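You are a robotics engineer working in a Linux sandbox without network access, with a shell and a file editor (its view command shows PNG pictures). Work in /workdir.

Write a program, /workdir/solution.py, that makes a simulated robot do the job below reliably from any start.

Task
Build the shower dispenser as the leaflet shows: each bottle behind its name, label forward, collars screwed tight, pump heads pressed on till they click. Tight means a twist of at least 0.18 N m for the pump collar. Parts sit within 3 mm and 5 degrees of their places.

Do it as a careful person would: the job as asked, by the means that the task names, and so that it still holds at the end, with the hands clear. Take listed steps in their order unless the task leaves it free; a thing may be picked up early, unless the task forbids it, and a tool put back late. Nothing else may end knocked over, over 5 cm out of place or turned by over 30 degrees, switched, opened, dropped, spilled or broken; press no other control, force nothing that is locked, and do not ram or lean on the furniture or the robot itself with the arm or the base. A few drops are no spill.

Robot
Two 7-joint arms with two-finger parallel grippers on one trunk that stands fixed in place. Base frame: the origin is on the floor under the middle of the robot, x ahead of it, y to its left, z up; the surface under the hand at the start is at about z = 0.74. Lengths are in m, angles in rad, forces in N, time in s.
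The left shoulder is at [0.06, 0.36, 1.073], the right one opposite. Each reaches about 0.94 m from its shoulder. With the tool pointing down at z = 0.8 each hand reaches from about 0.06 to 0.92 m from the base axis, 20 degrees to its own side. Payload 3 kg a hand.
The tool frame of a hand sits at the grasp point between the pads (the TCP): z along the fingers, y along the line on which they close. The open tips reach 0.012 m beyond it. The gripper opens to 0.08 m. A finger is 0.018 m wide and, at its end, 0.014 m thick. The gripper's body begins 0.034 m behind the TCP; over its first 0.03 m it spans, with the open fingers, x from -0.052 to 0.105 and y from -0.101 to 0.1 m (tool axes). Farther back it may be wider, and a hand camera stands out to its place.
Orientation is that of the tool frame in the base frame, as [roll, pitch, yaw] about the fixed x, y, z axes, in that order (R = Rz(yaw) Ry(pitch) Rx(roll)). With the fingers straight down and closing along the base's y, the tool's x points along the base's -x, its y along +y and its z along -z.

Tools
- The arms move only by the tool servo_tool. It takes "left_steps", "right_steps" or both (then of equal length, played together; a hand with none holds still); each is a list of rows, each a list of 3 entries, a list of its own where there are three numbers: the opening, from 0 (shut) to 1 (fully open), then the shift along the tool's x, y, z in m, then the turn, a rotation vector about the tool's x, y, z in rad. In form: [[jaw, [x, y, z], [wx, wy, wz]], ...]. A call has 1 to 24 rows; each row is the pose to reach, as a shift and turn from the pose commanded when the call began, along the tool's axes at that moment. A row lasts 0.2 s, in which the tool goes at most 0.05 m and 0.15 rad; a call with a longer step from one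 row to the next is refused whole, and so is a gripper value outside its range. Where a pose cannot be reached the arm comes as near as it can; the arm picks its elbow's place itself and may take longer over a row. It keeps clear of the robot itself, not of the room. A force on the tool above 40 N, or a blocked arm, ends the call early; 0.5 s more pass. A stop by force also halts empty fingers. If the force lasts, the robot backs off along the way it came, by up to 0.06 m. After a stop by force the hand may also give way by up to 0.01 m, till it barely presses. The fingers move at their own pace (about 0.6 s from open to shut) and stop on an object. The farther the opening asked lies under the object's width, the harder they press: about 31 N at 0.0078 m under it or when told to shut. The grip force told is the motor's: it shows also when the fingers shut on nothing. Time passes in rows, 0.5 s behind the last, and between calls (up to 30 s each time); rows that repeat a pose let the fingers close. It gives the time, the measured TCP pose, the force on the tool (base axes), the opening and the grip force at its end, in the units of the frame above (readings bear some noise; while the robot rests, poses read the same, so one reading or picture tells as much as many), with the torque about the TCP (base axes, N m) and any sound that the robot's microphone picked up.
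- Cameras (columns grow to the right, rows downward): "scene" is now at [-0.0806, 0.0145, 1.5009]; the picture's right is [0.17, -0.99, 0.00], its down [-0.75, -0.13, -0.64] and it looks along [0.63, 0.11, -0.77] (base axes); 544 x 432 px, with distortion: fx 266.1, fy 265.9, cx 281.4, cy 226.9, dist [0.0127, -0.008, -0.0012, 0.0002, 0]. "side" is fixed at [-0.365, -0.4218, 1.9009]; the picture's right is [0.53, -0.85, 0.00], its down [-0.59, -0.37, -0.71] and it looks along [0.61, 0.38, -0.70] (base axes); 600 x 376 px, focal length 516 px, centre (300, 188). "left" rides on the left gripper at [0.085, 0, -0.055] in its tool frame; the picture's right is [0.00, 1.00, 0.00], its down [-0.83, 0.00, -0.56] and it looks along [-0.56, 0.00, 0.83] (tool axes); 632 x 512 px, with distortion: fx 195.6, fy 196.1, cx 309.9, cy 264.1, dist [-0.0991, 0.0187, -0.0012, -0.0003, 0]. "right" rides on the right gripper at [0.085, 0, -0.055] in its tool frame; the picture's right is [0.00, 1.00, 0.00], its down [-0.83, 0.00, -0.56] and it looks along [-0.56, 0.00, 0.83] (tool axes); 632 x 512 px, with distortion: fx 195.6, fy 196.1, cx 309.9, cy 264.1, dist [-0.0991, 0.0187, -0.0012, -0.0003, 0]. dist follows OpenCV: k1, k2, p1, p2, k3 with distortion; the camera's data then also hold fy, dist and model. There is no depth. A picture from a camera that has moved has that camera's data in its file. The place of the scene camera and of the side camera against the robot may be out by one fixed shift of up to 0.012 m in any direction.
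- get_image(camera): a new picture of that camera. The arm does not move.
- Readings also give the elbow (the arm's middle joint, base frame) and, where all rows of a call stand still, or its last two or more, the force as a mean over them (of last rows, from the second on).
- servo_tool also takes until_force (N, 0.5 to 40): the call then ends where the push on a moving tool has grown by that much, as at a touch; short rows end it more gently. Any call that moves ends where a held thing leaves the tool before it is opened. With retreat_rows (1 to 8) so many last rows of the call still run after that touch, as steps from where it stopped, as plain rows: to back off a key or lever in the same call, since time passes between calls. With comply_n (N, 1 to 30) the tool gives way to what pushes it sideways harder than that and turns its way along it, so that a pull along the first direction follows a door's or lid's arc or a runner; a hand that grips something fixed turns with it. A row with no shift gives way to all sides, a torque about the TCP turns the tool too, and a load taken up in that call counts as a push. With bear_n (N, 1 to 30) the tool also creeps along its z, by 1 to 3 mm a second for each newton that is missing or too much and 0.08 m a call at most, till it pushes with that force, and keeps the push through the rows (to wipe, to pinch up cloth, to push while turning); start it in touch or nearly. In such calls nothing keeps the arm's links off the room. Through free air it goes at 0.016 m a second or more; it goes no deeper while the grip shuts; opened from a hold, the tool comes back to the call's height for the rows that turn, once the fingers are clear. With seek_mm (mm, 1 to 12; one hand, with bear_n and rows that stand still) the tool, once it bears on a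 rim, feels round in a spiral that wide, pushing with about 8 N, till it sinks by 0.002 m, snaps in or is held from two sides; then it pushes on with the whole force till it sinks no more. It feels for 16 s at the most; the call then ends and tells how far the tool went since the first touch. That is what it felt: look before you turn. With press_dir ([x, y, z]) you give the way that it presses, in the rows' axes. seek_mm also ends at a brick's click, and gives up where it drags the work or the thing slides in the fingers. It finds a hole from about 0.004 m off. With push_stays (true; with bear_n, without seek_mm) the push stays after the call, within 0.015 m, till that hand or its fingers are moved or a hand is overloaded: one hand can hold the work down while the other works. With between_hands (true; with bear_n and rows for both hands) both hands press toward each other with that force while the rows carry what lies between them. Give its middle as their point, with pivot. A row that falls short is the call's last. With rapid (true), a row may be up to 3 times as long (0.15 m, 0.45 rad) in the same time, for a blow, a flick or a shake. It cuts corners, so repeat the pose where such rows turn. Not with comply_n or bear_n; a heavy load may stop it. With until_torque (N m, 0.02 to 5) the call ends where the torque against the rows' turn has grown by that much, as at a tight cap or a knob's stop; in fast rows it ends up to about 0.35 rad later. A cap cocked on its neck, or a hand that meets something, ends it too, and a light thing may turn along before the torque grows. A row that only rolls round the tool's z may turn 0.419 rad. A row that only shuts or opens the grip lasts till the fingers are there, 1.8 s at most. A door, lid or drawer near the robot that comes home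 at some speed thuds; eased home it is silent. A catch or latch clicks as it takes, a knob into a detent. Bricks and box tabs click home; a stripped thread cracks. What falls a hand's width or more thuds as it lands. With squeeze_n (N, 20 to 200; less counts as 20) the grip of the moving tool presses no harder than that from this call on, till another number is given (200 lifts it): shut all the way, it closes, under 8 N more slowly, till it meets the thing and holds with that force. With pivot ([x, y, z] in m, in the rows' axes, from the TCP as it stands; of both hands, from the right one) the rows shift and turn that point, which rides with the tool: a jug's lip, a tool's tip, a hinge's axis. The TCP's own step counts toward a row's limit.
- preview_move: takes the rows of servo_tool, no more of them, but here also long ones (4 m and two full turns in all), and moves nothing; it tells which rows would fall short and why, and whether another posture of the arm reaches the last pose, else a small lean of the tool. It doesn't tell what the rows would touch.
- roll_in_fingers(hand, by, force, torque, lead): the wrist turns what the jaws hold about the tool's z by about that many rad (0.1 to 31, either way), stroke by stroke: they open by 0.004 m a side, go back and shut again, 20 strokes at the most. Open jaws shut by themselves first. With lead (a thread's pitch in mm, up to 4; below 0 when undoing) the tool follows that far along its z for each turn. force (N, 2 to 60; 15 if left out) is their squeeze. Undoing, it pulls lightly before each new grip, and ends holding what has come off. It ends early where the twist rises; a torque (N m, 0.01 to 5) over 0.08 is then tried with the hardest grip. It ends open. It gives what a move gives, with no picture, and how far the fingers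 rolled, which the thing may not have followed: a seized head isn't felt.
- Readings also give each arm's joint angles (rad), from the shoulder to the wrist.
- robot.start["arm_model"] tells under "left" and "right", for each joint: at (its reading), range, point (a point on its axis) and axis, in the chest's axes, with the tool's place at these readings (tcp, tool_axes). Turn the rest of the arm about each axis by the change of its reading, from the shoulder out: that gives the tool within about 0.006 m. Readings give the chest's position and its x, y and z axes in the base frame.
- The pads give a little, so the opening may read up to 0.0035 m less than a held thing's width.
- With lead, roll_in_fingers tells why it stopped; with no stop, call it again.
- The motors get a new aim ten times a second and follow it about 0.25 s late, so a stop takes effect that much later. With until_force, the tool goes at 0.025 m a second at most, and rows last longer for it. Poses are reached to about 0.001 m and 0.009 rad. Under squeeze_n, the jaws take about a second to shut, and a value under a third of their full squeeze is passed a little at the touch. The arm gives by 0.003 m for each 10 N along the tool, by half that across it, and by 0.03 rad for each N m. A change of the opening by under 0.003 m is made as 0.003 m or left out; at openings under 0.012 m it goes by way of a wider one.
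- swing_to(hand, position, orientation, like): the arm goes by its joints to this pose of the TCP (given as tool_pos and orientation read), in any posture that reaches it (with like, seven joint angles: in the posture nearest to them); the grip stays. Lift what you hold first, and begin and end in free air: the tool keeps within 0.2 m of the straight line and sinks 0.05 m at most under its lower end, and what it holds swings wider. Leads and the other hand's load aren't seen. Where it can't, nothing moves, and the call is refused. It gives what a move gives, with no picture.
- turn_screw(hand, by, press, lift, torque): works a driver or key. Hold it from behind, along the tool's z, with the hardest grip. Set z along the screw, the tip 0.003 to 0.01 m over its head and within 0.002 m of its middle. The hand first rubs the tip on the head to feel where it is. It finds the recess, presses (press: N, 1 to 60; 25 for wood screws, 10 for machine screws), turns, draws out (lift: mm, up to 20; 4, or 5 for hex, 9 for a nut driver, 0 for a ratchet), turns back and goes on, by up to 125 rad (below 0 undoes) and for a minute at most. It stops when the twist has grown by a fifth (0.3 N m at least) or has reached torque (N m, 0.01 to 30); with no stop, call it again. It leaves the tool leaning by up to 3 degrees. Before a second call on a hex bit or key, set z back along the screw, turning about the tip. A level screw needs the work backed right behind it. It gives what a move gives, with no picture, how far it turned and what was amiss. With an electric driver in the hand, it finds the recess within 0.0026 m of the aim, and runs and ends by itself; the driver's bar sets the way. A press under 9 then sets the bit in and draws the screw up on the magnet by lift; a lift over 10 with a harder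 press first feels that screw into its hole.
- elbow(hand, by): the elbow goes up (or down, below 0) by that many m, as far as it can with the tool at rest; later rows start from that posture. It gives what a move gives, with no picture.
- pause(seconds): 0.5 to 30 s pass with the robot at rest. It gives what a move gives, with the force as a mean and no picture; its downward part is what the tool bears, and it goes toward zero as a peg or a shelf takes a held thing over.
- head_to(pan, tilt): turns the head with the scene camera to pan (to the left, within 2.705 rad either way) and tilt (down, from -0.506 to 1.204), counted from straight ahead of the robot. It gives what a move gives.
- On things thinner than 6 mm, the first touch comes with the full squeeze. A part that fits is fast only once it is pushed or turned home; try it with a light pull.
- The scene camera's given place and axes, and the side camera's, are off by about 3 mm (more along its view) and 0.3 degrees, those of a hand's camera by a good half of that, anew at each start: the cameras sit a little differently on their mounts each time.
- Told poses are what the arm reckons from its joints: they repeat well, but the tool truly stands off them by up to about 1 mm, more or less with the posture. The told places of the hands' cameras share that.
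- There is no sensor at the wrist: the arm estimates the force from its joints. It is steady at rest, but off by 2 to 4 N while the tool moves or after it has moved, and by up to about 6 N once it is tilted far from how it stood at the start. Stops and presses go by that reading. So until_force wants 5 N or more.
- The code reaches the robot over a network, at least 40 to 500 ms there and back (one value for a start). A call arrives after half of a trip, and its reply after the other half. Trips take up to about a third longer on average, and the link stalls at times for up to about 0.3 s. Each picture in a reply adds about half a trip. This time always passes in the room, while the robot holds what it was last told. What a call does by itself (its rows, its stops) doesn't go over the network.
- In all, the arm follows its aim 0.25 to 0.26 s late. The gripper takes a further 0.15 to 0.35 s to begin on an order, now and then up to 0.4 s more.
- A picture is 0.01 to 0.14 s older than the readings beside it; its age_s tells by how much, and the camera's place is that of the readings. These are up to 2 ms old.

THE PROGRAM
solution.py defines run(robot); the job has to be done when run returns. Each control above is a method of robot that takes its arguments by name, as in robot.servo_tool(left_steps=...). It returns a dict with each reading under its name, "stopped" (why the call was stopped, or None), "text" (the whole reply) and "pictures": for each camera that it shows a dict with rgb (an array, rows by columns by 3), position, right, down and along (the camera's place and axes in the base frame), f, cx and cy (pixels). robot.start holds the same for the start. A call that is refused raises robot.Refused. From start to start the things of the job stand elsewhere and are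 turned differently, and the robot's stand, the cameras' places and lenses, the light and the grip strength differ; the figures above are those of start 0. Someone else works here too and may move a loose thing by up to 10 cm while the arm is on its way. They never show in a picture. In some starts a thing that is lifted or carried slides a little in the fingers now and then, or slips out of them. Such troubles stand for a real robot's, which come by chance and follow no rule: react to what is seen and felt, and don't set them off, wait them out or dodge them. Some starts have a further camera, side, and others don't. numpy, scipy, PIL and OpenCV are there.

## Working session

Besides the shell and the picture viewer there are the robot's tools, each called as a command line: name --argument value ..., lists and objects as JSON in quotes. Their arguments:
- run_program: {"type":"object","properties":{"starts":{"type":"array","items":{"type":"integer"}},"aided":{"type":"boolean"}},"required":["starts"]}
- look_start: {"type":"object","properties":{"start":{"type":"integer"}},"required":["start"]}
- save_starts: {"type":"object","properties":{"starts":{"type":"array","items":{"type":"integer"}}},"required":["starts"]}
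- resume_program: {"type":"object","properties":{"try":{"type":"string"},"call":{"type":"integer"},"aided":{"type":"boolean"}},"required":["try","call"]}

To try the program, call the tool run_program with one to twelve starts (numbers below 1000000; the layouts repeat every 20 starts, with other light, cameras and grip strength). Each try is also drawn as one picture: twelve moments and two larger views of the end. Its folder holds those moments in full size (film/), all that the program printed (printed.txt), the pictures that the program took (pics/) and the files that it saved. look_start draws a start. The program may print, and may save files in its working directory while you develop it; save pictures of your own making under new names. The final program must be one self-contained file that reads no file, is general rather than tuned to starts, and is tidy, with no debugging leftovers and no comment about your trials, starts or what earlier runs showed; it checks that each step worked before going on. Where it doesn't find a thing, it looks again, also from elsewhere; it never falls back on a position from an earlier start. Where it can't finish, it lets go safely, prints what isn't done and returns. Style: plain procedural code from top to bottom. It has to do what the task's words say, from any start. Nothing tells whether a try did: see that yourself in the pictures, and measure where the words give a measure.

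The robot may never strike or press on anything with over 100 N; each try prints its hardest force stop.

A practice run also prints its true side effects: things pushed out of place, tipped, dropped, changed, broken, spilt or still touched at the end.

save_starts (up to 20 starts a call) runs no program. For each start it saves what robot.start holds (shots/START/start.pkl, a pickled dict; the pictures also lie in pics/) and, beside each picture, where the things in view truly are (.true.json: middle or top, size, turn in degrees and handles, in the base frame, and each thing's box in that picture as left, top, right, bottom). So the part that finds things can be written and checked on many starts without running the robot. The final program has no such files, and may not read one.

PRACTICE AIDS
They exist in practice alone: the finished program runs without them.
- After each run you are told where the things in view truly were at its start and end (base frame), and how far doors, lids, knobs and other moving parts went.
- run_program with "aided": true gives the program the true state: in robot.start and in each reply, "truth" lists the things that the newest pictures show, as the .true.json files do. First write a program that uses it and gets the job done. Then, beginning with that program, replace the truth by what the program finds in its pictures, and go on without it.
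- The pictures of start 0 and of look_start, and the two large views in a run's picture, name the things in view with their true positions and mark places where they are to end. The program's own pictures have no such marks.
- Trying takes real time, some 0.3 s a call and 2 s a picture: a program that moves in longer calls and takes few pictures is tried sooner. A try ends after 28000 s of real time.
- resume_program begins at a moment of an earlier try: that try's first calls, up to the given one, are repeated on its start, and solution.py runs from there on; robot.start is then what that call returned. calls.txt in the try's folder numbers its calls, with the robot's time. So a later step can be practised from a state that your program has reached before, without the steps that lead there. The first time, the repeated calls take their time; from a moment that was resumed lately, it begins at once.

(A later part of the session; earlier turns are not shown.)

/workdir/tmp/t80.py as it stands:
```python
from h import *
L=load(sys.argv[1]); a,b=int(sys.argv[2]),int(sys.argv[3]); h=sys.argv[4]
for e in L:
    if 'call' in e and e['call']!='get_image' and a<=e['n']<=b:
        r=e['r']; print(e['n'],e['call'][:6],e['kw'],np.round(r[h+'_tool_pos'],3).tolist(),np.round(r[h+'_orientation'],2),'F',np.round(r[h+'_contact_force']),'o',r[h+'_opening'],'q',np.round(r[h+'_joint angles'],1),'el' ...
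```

```bash
cd /workdir; ls; wc -l src/*.py; cat build.sh; python3 tmp/t80.py 056_start385 386 410 right 2>&1 | tail -40
```

```text
build.sh
pics
runs
shots
solution.py
src
start0
tmp
   150 src/a_base.py
   265 src/aided1.py
   150 src/b_shapes.py
   268 src/c_vision.py
   254 src/d_parts.py
   137 src/dev.py
   400 src/e_plan.py
   140 src/f_move.py
   562 src/g_steps.py
   127 src/v0.py
  2453 total
#!/bin/bash
cd /workdir
if [ "$1" = dev ]; then cat src/[a-z]_*.py src/dev.py > solution.py; else cat src/[a-z]_*.py > solution.py; fi
python3 -m py_compile solution.py && wc -l solution.py; rm -rf __pycache__
387 pause {'seconds': 0.5} [0.61, 0.05, 0.927] [-3.14 -0.   -0.46] F [ 3.  1. -2.] o 0.042 q [ 0.2  0.6  0.5  1.6 -0.3  1.  -1.8] el [ 0.29 -0.26  1.29] 
388 servo_ {} [0.61, 0.05, 0.94] [-3.14 -0.   -0.46] F [ 3.  1. -2.] o 0.042 q [ 0.2  0.6  0.5  1.6 -0.3  1.  -1.8] el [ 0.28 -0.27  1.29] 
389 servo_ {} [0.61, -0.018, 0.941] [ 3.14  0.   -2.01] F [ 2.  2. -1.] o 0.0361 q [ 0.3  0.4  0.2  1.8 -0.1  0.9 -0.5] el [ 0.25 -0.27  1.32] 
390 pause {'seconds': 0.7} [0.61, -0.017, 0.941] [-3.14  0.   -2.  ] F [ 2.  2. -1.] o 0.0361 q [ 0.3  0.4  0.2  1.8 -0.1  0.9 -0.5] el [ 0.25 -0.27  1.32] 
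392 servo_ {'until_force': 8} [0.611, -0.02, 0.892] [ 3.14 -0.   -2.01] F [ 2.  0. -2.] o 0.0361 q [ 0.3  0.5  0.2  1.8 -0.2  0.8 -0.5] el [ 0.27 -0.27  1.31] 
393 pause {'seconds': 0.7} [0.611, -0.02, 0.892] [ 3.14 -0.   -2.01] F [ 2.  0. -2.] o 0.0361 q [ 0.3  0.5  0.2  1.8 -0.2  0.8 -0.5] el [ 0.27 -0.27  1.31] 
395 servo_ {'squeeze_n': 200} [0.611, -0.02, 0.892] [ 3.14 -0.   -2.01] F [ 2.  0. -2.] o 0.011 q [ 0.3  0.5  0.2  1.8 -0.2  0.8 -0.5] el [ 0.27 -0.27  1.31] 
396 servo_ {} [0.61, -0.02, 0.932] [ 3.14 -0.   -2.01] F [ 4.  0. -2.] o 0.011 q [ 0.3  0.5  0.2  1.8 -0.1  0.9 -0.5] el [ 0.25 -0.27  1.32] 
397 servo_ {} [0.625, -0.103, 0.933] [ 3.12  0.   -1.99] F [-3. 12.  2.] o 0.0125 q [ 0.2  0.4  0.2  1.9 -0.1  0.8 -0.7] el [ 0.25 -0.3   1.33] 
398 servo_ {} [0.627, -0.1, 0.934] [ 3.12  0.02 -1.98] F [-4.  3.  5.] o 0.0121 q [ 0.2  0.4  0.2  1.9 -0.1  0.8 -0.7] el [ 0.25 -0.3   1.33] stopped in row 3 (right hand): the force
399 pause {'seconds': 1.0} [0.627, -0.1, 0.934] [ 3.12  0.02 -1.98] F [-3.  3.  4.] o 0.0121 q [ 0.2  0.4  0.2  1.9 -0.1  0.8 -0.7] el [ 0.25 -0.3   1.33] 
400 servo_ {} [0.628, -0.101, 0.973] [ 3.13  0.02 -1.99] F [ 2.  1. -1.] o 0.011 q [ 0.2  0.3  0.2  1.9 -0.1  0.9 -0.7] el [ 0.23 -0.3   1.35] 
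401 servo_ {} [0.612, -0.021, 0.972] [-3.14 -0.01 -2.02] F [ 2.  0. -0.] o 0.011 q [ 0.3  0.4  0.3  1.8 -0.1  1.  -0.5] el [ 0.24 -0.28  1.33] 
402 servo_ {'until_force': 8} [0.613, -0.021, 0.961] [-3.13 -0.   -2.02] F [ 2.  1. -1.] o 0.011 q [ 0.3  0.4  0.3  1.8 -0.1  0.9 -0.5] el [ 0.25 -0.28  1.33] stopped in row 1 (right hand): the force
403 servo_ {} [0.612, -0.021, 0.961] [-3.14 -0.01 -2.02] F [ 2.  1. -1.] o 0.022 q [ 0.3  0.4  0.3  1.8 -0.1  0.9 -0.5] el [ 0.25 -0.28  1.33] 
404 servo_ {} [0.612, -0.022, 1.011] [-3.14 -0.01 -2.02] F [ 3.  1. -1.] o 0.022 q [ 0.3  0.4  0.3  1.7 -0.1  1.1 -0.5] el [ 0.23 -0.28  1.34] 
405 servo_ {} [0.574, 0.001, 0.999] [-3.14 -0.    3.14] F [ 3. -0. -2.] o 0.022 q [ 0.5  0.3  0.2  1.8 -0.1  1.   0.7] el [ 0.21 -0.27  1.35] 
406 servo_ {} [0.574, 0.001, 0.952] [-3.14 -0.   -3.14] F [3. 1. 0.] o 0.022 q [ 0.5  0.4  0.1  1.9 -0.1  0.9  0.7] el [ 0.22 -0.26  1.34] 
407 pause {'seconds': 0.7} [0.574, 0.001, 0.952] [-3.14 -0.   -3.14] F [3. 1. 0.] o 0.022 q [ 0.5  0.4  0.2  1.9 -0.1  0.9  0.7] el [ 0.22 -0.26  1.34] 
409 servo_ {} [0.574, 0.001, 1.051] [-3.14 -0.    3.14] F [ 3.  1. -1.] o 0.022 q [ 0.5  0.3  0.2  1.8 -0.   1.1  0.6] el [ 0.2  -0.28  1.36] 
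410 servo_ {} [0.46, -0.231, 1.051] [ 3.14 -0.    3.14] F [ 2.  1. -1.] o 0.022 q [ 0.3 -0.4  0.   2.5  0.   1.   0.3] el [ 0.03 -0.37  1.4 ] 
```

```bash
cd /workdir; cat src/g_steps.py
```

```text
# ---------------------------------------------------------------- finding everything

def overview(hand):
    """Places from which a hand sees its half of the board from two sides."""
    return [(apply(world.kit, np.array([x, y * SIDE[hand], 0])), yaw_of(world.kit) + yaw * SIDE[hand] * DEG)
            for x, y, yaw in ((-0.08, 0.05, 0), (-0.03, 0.23, 0), (0, 0.23, -90))]


def find_work_place():
    """Finds the kit and calibrates both cameras on it; gives the pictures taken for that."""
    for x in (None, 0.4, 0.55):
        for hand in HANDS if x else ():
            move(hand, hand_pose((x, 0.22 * SIDE[hand], 1.08), 0))
        world.kit = world.caddy = find_kit([snapshot(hand) for hand in HANDS])
        if world.kit is not None:
            break
    else:
        raise Trouble('the kit is not to be seen')
    park('left')
    views = []
    for hand, kit_sigma in (('right', 0.005), ('left', 0.001)):
        own = views_from(hand, overview(hand), snapshot)
        kit = calibrate(hand, own, kit_sigma)
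        if not views:
            world.kit = world.caddy = kit
        world.bias[hand] = world.kit @ inv(kit)
        views += own
    for view in views:
        view['tool'] = world.bias[view['hand']] @ view['tool']
        align(view)
    return views


def survey():
    """Finds all parts; gives the bottle for each slot, by the colours of bottles and name plates."""
    views = find_work_place()
    for kind in KINDS:
        locate(of_kind(kind), views, apply(world.kit, np.array([-0.03, 0, 0])), 0.38)
    find_missing()
    plates = [apply(world.caddy, grid([-0.0312], y + span(0.024, 0.002), np.arange(0.009, 0.022, 0.002)))
              for y in SLOTS]
    order = np.argsort([redness(plate, views, solids_of(world.things)) for plate in plates])
    for bottle in of_kind('bottle'):
        bottle.hue = bottle_hue(bottle.pose, views, blockers_for(bottle))
    return dict(zip(order, sorted(of_kind('bottle'), key=lambda t: t.hue)))


def lose(thing, point):
    thing.pose, thing.last_seen = None, point.copy()


def drop_stale(views, point):
    """Forgets the places of the loose parts round a point that the pictures show to be empty."""
    for thing in world.things:
        if thing.pose is not None and thing.slot is None and norm((thing.pose[:3, 3] - point)[:2]) < 0.2:
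            _, support, shown = fit_resting(thing, thing.pose, views)
            if support < 0.25 and shown > 0.8:
                lose(thing, thing.pose[:3, 3])


def look_round(thing):
    """Looks for a part round the place where it was last seen."""
    point = thing.last_seen
    side = (inv(world.kit) @ shift(*point))[1, 3]
    hand = world.busy if abs(side) < 0.1 else 'left' if side > 0 else 'right'
    views = views_from(hand, [(point, easy_yaw(hand, point) + SIDE[hand] * turn * DEG) for turn in (50, -40)])
    drop_stale(views, point)
    if thing.seat is not None and norm((thing.seat[:3, 3] - point)[:2]) < 0.03:
        thing.pose, support = fit_seated(thing, thing.seat, views)
        if support < SURE or not is_near(thing, thing.seat, 0.025, 0.009):
            thing.pose = None
    locate([thing], list(map(dimmed, views)) if thing.kind in SMALL else views, point, 0.17, thorough=True)


def find_missing():
    """Looks for parts that are not where they were: round their last place, then everywhere."""
    for thing in world.things:
        if thing.pose is None and thing.last_seen is not None:
            look_round(thing)
    for far_side in (False, True):
        if all(t.pose is not None for t in world.things):
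            return
        views = []
        for hand in sorted(HANDS, key=lambda h: h != world.busy):
            places = overview(hand)
            if far_side:
                places = [(point + [0.09, 0, 0], yaw - SIDE[hand] * 60 * DEG) for point, yaw in places]
            views += views_from(hand, places)
        for kind in KINDS:
            locate(of_kind(kind), views, world.kit[:3, 3], 0.55)
    for thing in world.things:
        if thing.pose is None:
            raise Trouble(f'a {thing.kind} is not to be found')


def check_loose_parts(view, thing):
    """Follows the part to be taken, and makes sure that it and those round it are still there."""
    start = thing.pose
    if thing.kind in SMALL and has_fallen(thing):
        # One picture alone leaves it open how such a part lies.
        thing.views = thing.views + [dimmed(view)]
        thing.pose, support, _ = fit_resting(thing, fit_any_turn(thing, start, thing.views)[0], thing.views[-1:])
    else:
        thing.pose, support, _ = fit_any_turn(thing, start, [view])
    if support < 0.38:
        lose(thing, start[:3, 3])
    drop_stale([view], start[:3, 3])
    if any(t.pose is None for t in world.things):
        raise Trouble('a part has been moved')
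    if thing.kind == 'bottle':
        read_label(thing, view)
    change = untwist(inv(start) @ thing.pose)
    if norm(change[:3]) > 0.004 or norm(change[3:]) > 8 * DEG:
        raise Trouble(f'the {thing.kind} is not quite where it was')


def make_sure_of_label(bottle):
    """Looks squarely at the broad faces of a standing bottle till it is clear which has the label."""
    hand = 'left' if (inv(world.kit) @ bottle.pose)[1, 3] > -0.1 else 'right'
    easy = easy_yaw(hand, bottle.pose[:3, 3])
    for yaw in sorted(yaw_of(bottle.pose) + np.array([0, np.pi]), key=lambda yaw: abs(wrap(yaw - easy))):
        if bottle.label_weight < 0.5:
            point = bottle.pose[:3, 3] - 0.07 * np.array([np.cos(yaw), np.sin(yaw), 0])
            read_label(bottle, views_from(hand, [(point, yaw)])[0])


# ---------------------------------------------------------------- taking and setting down

def holds(hand):
    return reading(hand, 'grip_force') > 5 and -0.005 < reading(hand, 'opening') - world.width < 0.003


def pick(thing, grasp):
    hand = grasp.hand
    thing.tried.append(grasp)
    use(hand)
    travel(hand, shift(z=0.05) @ thing.pose @ grasp.take, grasp.opening)
    above = look(hand)
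    check_loose_parts(above, thing)
    thing.views = []
    if move(hand, thing.pose @ grasp.take, until_force=8):
        if world.aim[hand][2, 3] - (thing.pose @ grasp.take)[2, 3] > 0.002:
            raise Trouble(f'the hand met something on its way to the {thing.kind}')
    view = snapshot(hand)
    pose, _, _ = fit_resting(thing, thing.pose, [above, view], height=0.0005)
    if fit_resting(thing, pose, [view], FINE[-1:])[1] < 0.28 or norm((pose - thing.pose)[:3, 3]) > 0.004:
        raise Trouble(f'the {thing.kind} is not between the fingers')
    set_jaws(hand, 0, squeeze_n=200)
    world.width = grasp.width or max(0.012, reading(hand, 'opening'))
    if not holds(hand):
        raise Trouble(f'the fingers did not close on the {thing.kind}')
    # The fingers draw the part to their middle.
    aside = (inv(view['tool']) @ grip_frame(view['tool'], pose))[1, 3] + grasp.across
    world.held, world.in_hand = thing, shift(y=-aside) @ inv(view['tool']) @ pose
    world.origin = thing.pose = view['tool'] @ world.in_hand
    world.taken_at, world.fast = view['tool'], False


def top_of(thing):
    return thing.pose @ shift(z=SHAPES[thing.kind]['edges'][:, 2].max())


def seat_over(base, goal, view):
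    """The goal, moved over the top of the part underneath as the picture shows that."""
    pose, support, _ = fit(shape_of(base), base.pose, [view], blockers_for(base), top_of(base),
                           [0.001, 0.001, 0.0001, 0.006, 0.006, 0.01])
    if support > 0.3:
        base.pose = pose
    return shift(*(top_of(base) - goal)[:2, 3]) @ goal


def line_up(thing, hand, goal, base, height):
    """Brings the held part over its goal and measures both; gives the goal as seen."""
    for _ in range(3):
        move(hand, shift(z=height) @ goal @ inv(world.in_hand), step=0.02)
        if not holds(hand):
            raise Trouble(f'the {thing.kind} has left the fingers')
        view, shifted = (look(hand), np.eye(4)) if world.relayed else look_at_caddy(hand)
        if norm((shifted @ goal - goal)[:3, 3]) > 0.01:
            raise Trouble('the caddy has been moved')
        goal = shifted @ goal
        thing.pose = fit_held(thing, view)
        change = untwist(inv(view['tool'] @ world.in_hand) @ thing.pose)
        world.in_hand = inv(view['tool']) @ thing.pose
        if base:
            goal = seat_over(base, goal, view)
        if norm(change[:3]) < 0.002 and norm(change[3:]) < 3 * DEG:
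            break
        ready = shift(z=KINDS[thing.kind].above) @ goal @ inv(world.in_hand)
        if clearance(apply(ready, PALM), obstacles(thing)) < 0.001:
            raise Trouble(f'the {thing.kind} has slid too far in the fingers')
    return goal


def press_down(hand, depth):
    """A firm, slow push straight down."""
    move(hand, shift(z=-depth) @ world.aim[hand], step=0.001, until_force=28)


def is_fast(hand):
    """Whether the held head is on its stem: it has clicked, or the collar under it follows a short pull."""
    if not world.fast:
        start = world.aim[hand]
        collar = min(of_kind('collar'), key=lambda t: norm((t.pose - start)[:2, 3]))
        rise(hand, 0.008, 0.003)
        pose, _ = fit_seated(collar, collar.pose, [snapshot(hand)])
        world.fast = pose[2, 3] - collar.pose[2, 3] > 0.003
        move(hand, start, step=0.003)
    return world.fast


def clicks_on(hand, went_in):
    """Presses the held head home, unless it stands on the stem's rim; tells whether it has taken hold."""
    if not (went_in or is_fast(hand)):
        return False
    press_down(hand, 0.02)
    return is_fast(hand)


def lower(thing, hand, goal, base):
    """Carries the held part to its goal and lets it down till it rests there.
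    Where it catches on a rim, it tries again a little to each side."""
    kind = KINDS[thing.kind]
    slack = 0.012 if world.relayed and thing.kind not in STORES else kind.slack
    high = max(kind.above, ceiling(thing) - goal[2, 3])
    travel(hand, shift(z=high) @ goal @ inv(world.in_hand))
    if high > kind.above + 0.005:
        goal = line_up(thing, hand, goal, base, high)
    for aside in sorted(grid(*[span(0.0009, 0.0009)] * 2), key=norm):
        goal = line_up(thing, hand, goal, base, kind.above)
        seated = shift(*world.aim[hand][:2, :2] @ aside) @ goal @ inv(world.in_hand)
        move(hand, shift(z=kind.above - 0.002) @ seated)
        move(hand, shift(z=-0.004) @ seated, until_force=8)
        went_in = world.aim[hand][2, 3] - seated[2, 3] < slack
        if thing.kind == 'head' and base:
            went_in = clicks_on(hand, went_in)
        if went_in:
            return goal
        rise(hand, seated[2, 3] + kind.above - world.aim[hand][2, 3], 0.016)
    raise Trouble(f'the {thing.kind} does not go in')


def let_go(hand):
    thing = world.held
    thing.pose = tool_pose(hand) @ world.in_hand
    set_jaws(hand, world.width + 0.01)
    world.held = None
    rise(hand, 0.05, 0.025)


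def see_at(thing, seat, view):
    """Measures a part that should now rest at seat or a little over it."""
    thing.pose, support = fit_seated(thing, seat, [view])
    if support < 0.36:
        lose(thing, seat[:3, 3])
        raise Trouble(f'the {thing.kind} is not where it was put')
    if thing.kind == 'bottle':
        read_label(thing, view)
    if thing.kind == 'head':
        thing.pose = fit_any_turn(thing, thing.pose, [view])[0]


def seat_of(kind, slot):
    return world.caddy @ shift(0, SLOTS[slot], KINDS[kind].seat)


def in_slot(kind, slot):
    for thing in of_kind(kind):
        if thing.slot == slot:
            return thing
    raise Trouble(f'a {kind} is not in its place')


def is_near(thing, goal, height, aside=0.0035):
    d = thing.pose[:3, 3] - goal[:3, 3]
    return norm(d[:2]) < aside and -0.007 < d[2] < height


def faces(thing, goal):
    turned = min(abs(wrap(yaw_of(thing.pose) - yaw_of(goal) - turn * DEG)) for turn in KINDS[thing.kind].alike)
    return turned < 3.5 * DEG and lean_of(thing.pose) < 4 * DEG


def free_hand():
    """Puts back what is still held, unless it is a head on its stem, and opens the fingers."""
    hand, thing = world.busy, world.held
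    wait(1.0)
    world.aim[hand] = tool_pose(hand)
    if thing and holds(hand):
        back = (thing.seat if world.fast and not world.relayed else world.origin) @ inv(world.in_hand)
        if np.isinf(arm_cost(hand, back, 0)) and not world.fast:
            back = world.taken_at
        if norm((world.aim[hand] - back)[:2, 3]) > 0.01:
            travel(hand, shift(z=KINDS[thing.kind].above) @ back)
        drop = max(0, (world.aim[hand] - back)[2, 3] + 0.002)
        move(hand, shift(z=-drop) @ world.aim[hand], until_force=8)
        let_go(hand)
    elif thing:
        world.held = None
        lose(thing, world.aim[hand][:3, 3])
    if world.opening[hand] == 0:
        set_jaws(hand, reading(hand, 'opening') + 0.01)


def regain():
    """After trouble: frees the hand, looks for what is missing, and checks the caddy's place."""
    for tries_left in (2, 1, 0):
        try:
            free_hand()
            find_missing()
            travel(world.busy, viewpoint(world.busy, world.caddy[:3, 3], yaw_of(world.caddy)))
            look_at_caddy(world.busy)
            return
        except Trouble:
            if not tries_left:
                raise


def persist(step, *arguments):
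    """Repeats a step till it tells that it is done, clearing up after any trouble."""
    reason = 'a part does not come to sit in its place'
    for _ in range(24):
        try:
            if step(*arguments):
                return
        except Trouble as error:
            reason = str(error)
            regain()
    raise Trouble(reason)


def set_down(thing, hand, goal, base):
    goal = lower(thing, hand, goal, base)
    let_go(hand)
    see_at(thing, goal, look(hand))


def carry(thing, grasp):
    """Takes a part to the grasp's goal on the open board, without lining it up."""
    pick(thing, grasp)
    down = grasp.goal @ inv(world.in_hand)
    travel(grasp.hand, shift(z=0.02) @ down)
    move(grasp.hand, down, until_force=8)


def move_roughly(thing):
    """Sets a small part down where it may tip or roll, and finds it there; tells whether there was a way."""
    grasp = plan_rough_move(thing) if thing.kind in SMALL else NO_WAY
    if grasp is NO_WAY:
        return False
    carry(thing, grasp)
    let_go(grasp.hand)
    lose(thing, grasp.goal[:3, 3])
    find_missing()
    return True


def fish_out(collar, pump):
    """Draws a collar out of a corner that is too tight for the hand, with the dip tube of its pump,
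    and puts the pump back; tells whether there was a way."""
    grasp, draw = plan_fishing(collar, pump)
    if grasp is NO_WAY:
        return False
    slot, pump.slot, world.relayed = pump.slot, None, False
    try:
        carry(pump, grasp)
        lose(collar, (draw @ collar.pose)[:3, 3])
        move(grasp.hand, draw @ world.aim[grasp.hand], until_force=8)
        set_down(pump, grasp.hand, seat_of('pump', slot) @ spin(z=yaw_of(world.origin)), in_slot('bottle', slot))
    finally:
        regain()
        persist(install, pump, slot, in_slot('bottle', slot))
    return True


def bring(thing, slot, base):
    """Takes a part to its seat, or to a place from which it can be taken there."""
    thing.seat = seat_of(thing.kind, slot)
    if thing.kind == 'bottle' and not has_fallen(thing):
        make_sure_of_label(thing)
    grasp = NO_WAY if must_stand_up(thing) else plan_grasp(thing, thing.seat, KINDS[thing.kind].alike)
    world.relayed = grasp is NO_WAY
    if world.relayed:
        grasp = plan_relay(thing, thing.seat)
    if grasp is not NO_WAY:
        pick(thing, grasp)
        set_down(thing, grasp.hand, grasp.goal, None if world.relayed else base)
    elif not (move_roughly(thing) or (thing.kind == 'collar' and fish_out(thing, base))):
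        # It is looked at afresh, and the others of its kind get their turn first.
        lose(thing, thing.pose[:3, 3])
        world.things.sort(key=lambda t: t is thing)
        raise Trouble(f'there is no way to take the {thing.kind}')


def install(thing, slot, base=None):
    """One try at putting a part in its place; tells whether it sits there."""
    def sits():
        seat = seat_of(thing.kind, slot)
        return is_near(thing, seat, 0.002) and faces(thing, seat)

    def is_on_stem():
        return is_near(thing, seat_of('head', slot), 0.012, 0.009)

    if thing.kind == 'head':
        if not is_on_stem():
            bring(thing, slot, base)
        elif not faces(thing, world.caddy):
            turn_spout(thing)
        if is_on_stem():
            press_home(thing, base)
    elif not sits():
        bring(thing, slot, base)
    if sits():
        thing.slot = slot
    return thing.slot is not None


def turn_spout(head):
    """Turns a head on its stem till the spout points to the front."""
    turn = spin(z=wrap(yaw_of(world.caddy) - yaw_of(head.pose)))
    grasp = plan_grasp(head, head.pose @ turn, [0])
    if grasp is NO_WAY:
        raise Trouble('there is no way to turn a pump head')
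    pick(head, grasp)
    move(grasp.hand, head.pose @ turn @ inv(world.in_hand), step=0.01)
    let_go(grasp.hand)


def press_home(head, pump):
    """Presses on a head's top with the shut fingers, which seats it fully and sets it straight.
    Then looks at it from the side, where its spout stands out against the bar."""
    foot = np.r_[top_of(pump)[:2, 3], head.pose[2, 3]]
    hand, touch = plan_press(foot + [0, 0, 0.034])
    use(hand)
    travel(hand, touch, 0)
    press_down(hand, 0.024)
    move(hand, shift(z=0.02) @ touch)
    set_jaws(hand, 0.06)
    see_at(head, shift(*foot) @ spin(z=yaw_of(world.caddy)), look(hand))


# ---------------------------------------------------------------- screwing

def stroke(hand, point, low, high, squeeze):
    """One turn of the collar to the right, ended gently; gives the twist that it then holds against."""
    move(hand, hand_pose(point, high), 0.042)
    set_jaws(hand, 0, squeeze_n=squeeze)
    if not 0.029 < reading(hand, 'opening') < 0.037:
        raise Trouble('the fingers did not close on the collar')
    unloaded = reading(hand, 'wrist_torque')[2]
    sink = 0.0005 + PITCH * (high - low) / (2 * np.pi)
    move(hand, hand_pose(point - [0, 0, sink], low + 7 * DEG), until_torque=0.28)
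    for _ in range(4):
        servo(hand, [world.aim[hand] @ spin(z=turn * DEG) for turn in (3.5, 7)])
        loaded = reading(hand, 'wrist_torque')[2]
        if loaded - unloaded > 0.3 or split(hand, world.aim[hand])[3] < low + 7 * DEG:
            break
    set_jaws(hand, 0.042, squeeze_n=200)
    return loaded - reading(hand, 'wrist_torque')[2]


def screw(collar):
    """Turns a collar down till two strokes in a row show well over the twist that is asked;
    tells whether it is then down on its neck."""
    hand, low, high = plan_strokes(collar)
    use(hand)
    height = world.kit[2, 3] + 0.13
    travel(hand, hand_pose((*collar.pose[:2, 3], height + 0.045), high), 0.046)
    view, _ = look_at_caddy(hand)
    see_at(collar, collar.pose, view)
    point = np.r_[collar.pose[:2, 3], height]
    move(hand, hand_pose(point + [0, 0, 0.035], high), step=0.02)
    if move(hand, hand_pose(point, high), until_force=8) and world.aim[hand][2, 3] > height + 0.002:
        raise Trouble('the hand met something on its way to the collar')
    twists = [0, 0]
    while min(twists[-2:]) < 0.22 or sum(twists[-2:]) < 0.6:
        if (len(twists) - 6) * (high - low) > 1000 * DEG:
            raise Trouble('a collar does not get tight')
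        slips = sum(now < 0.3 and max(before, now) > 0.13 for before, now in zip(twists, twists[1:]))
        twists.append(stroke(hand, point, low, high, 25 + 2 * slips))
    rise(hand, 0.045)
    view, _ = look_at_caddy(hand)
    seat = shift(*collar.pose[:2, 3], world.kit[2, 3] + SCREWED_SEAT)
    see_at(collar, seat, view)
    # The collar has drawn the pump to its middle.
    pump = in_slot('pump', collar.slot)
    pump.pose = shift(*collar.pose[:2, 3], pump.pose[2, 3])
    return is_near(collar, seat, 0.002)


# ---------------------------------------------------------------- the job

def urgency(bottle):
    """A bottle that has dropped on or beside the caddy goes first; one that lies elsewhere waits for more room.
    One that gives trouble again and again lets the others have their turn."""
    x, y, _ = apply(inv(world.caddy) @ bottle.pose, np.array([0, 0, 0.055]))
    if plan_grasp(bottle, bottle.pose, [0]) is NO_WAY:
        return -np.inf
    return (1 if abs(x) < 0.11 and abs(y) < 0.13 else -has_fallen(bottle)) - len(bottle.tried) // 4


def install_bottles(bottles):
    """One try with the next bottle; tells whether all are in."""
    slot = max((slot for slot in range(3) if bottles[slot].slot is None), key=lambda s: urgency(bottles[s]))
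    install(bottles[slot], slot)
    return all(bottle.slot is not None for bottle in bottles.values())


def install_any(kind, slot, under):
    """One try with the loose part of a kind that is at the slot already, or is the easiest to bring."""
    seat = seat_of(kind, slot)
    thing = min((t for t in of_kind(kind) if t.slot is None),
                key=lambda t: -1 if is_near(t, seat, 0.03, 0.01) else plan_grasp(t, seat, KINDS[kind].alike).cost)
    return install(thing, slot, in_slot(under, slot))


def build(undone):
    persist(install_bottles, survey())
    undone.remove('bottles')
    persist(install, of_kind('bar')[0], 1)
    undone.remove('locking bar')
    for slot in (2, 1, 0):
        persist(install_any, 'pump', slot, 'bottle')
    undone.remove('pumps')
    for slot in (2, 1, 0):
        persist(install_any, 'collar', slot, 'pump')
        persist(screw, in_slot('collar', slot))
    undone.remove('collars')
    for slot in (2, 1, 0):
        persist(install_any, 'head', slot, 'pump')
    undone.remove('pump heads')


def stand_clear():
    """Takes the working hand away from the work, empty."""
    if world.busy:
        free_hand()
        park(world.busy)


def run(robot):
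    kinds = ['bar'] + ['bottle', 'pump', 'collar', 'head'] * 3
    vars(world).update(robot=robot, reply=robot.start, kit=None, mount={}, bias={},
                       busy=None, held=None, fast=False, relayed=False)
    world.things = [SimpleNamespace(kind=kind, pose=None, last_seen=None, seat=None, slot=None, hue=None,
                                    label_weight=0.0, views=[], tried=[]) for kind in kinds]
    world.correction = {hand: np.eye(4) for hand in HANDS}
    world.opening = {hand: 0.08 for hand in HANDS}
    world.aim = {hand: tool_pose(hand) for hand in HANDS}
    undone = ['bottles', 'locking bar', 'pumps', 'collars', 'pump heads']
    try:
        build(undone)
    except (Trouble, robot.Refused) as error:
        print(f'Stopped: {error}. Not done: {", ".join(undone)}.')
    try:
        stand_clear()
    except (Trouble, robot.Refused) as error:
        print(f'The hand is not clear of the work: {error}.')
    if not undone:
        print('The dispenser is built.')
```

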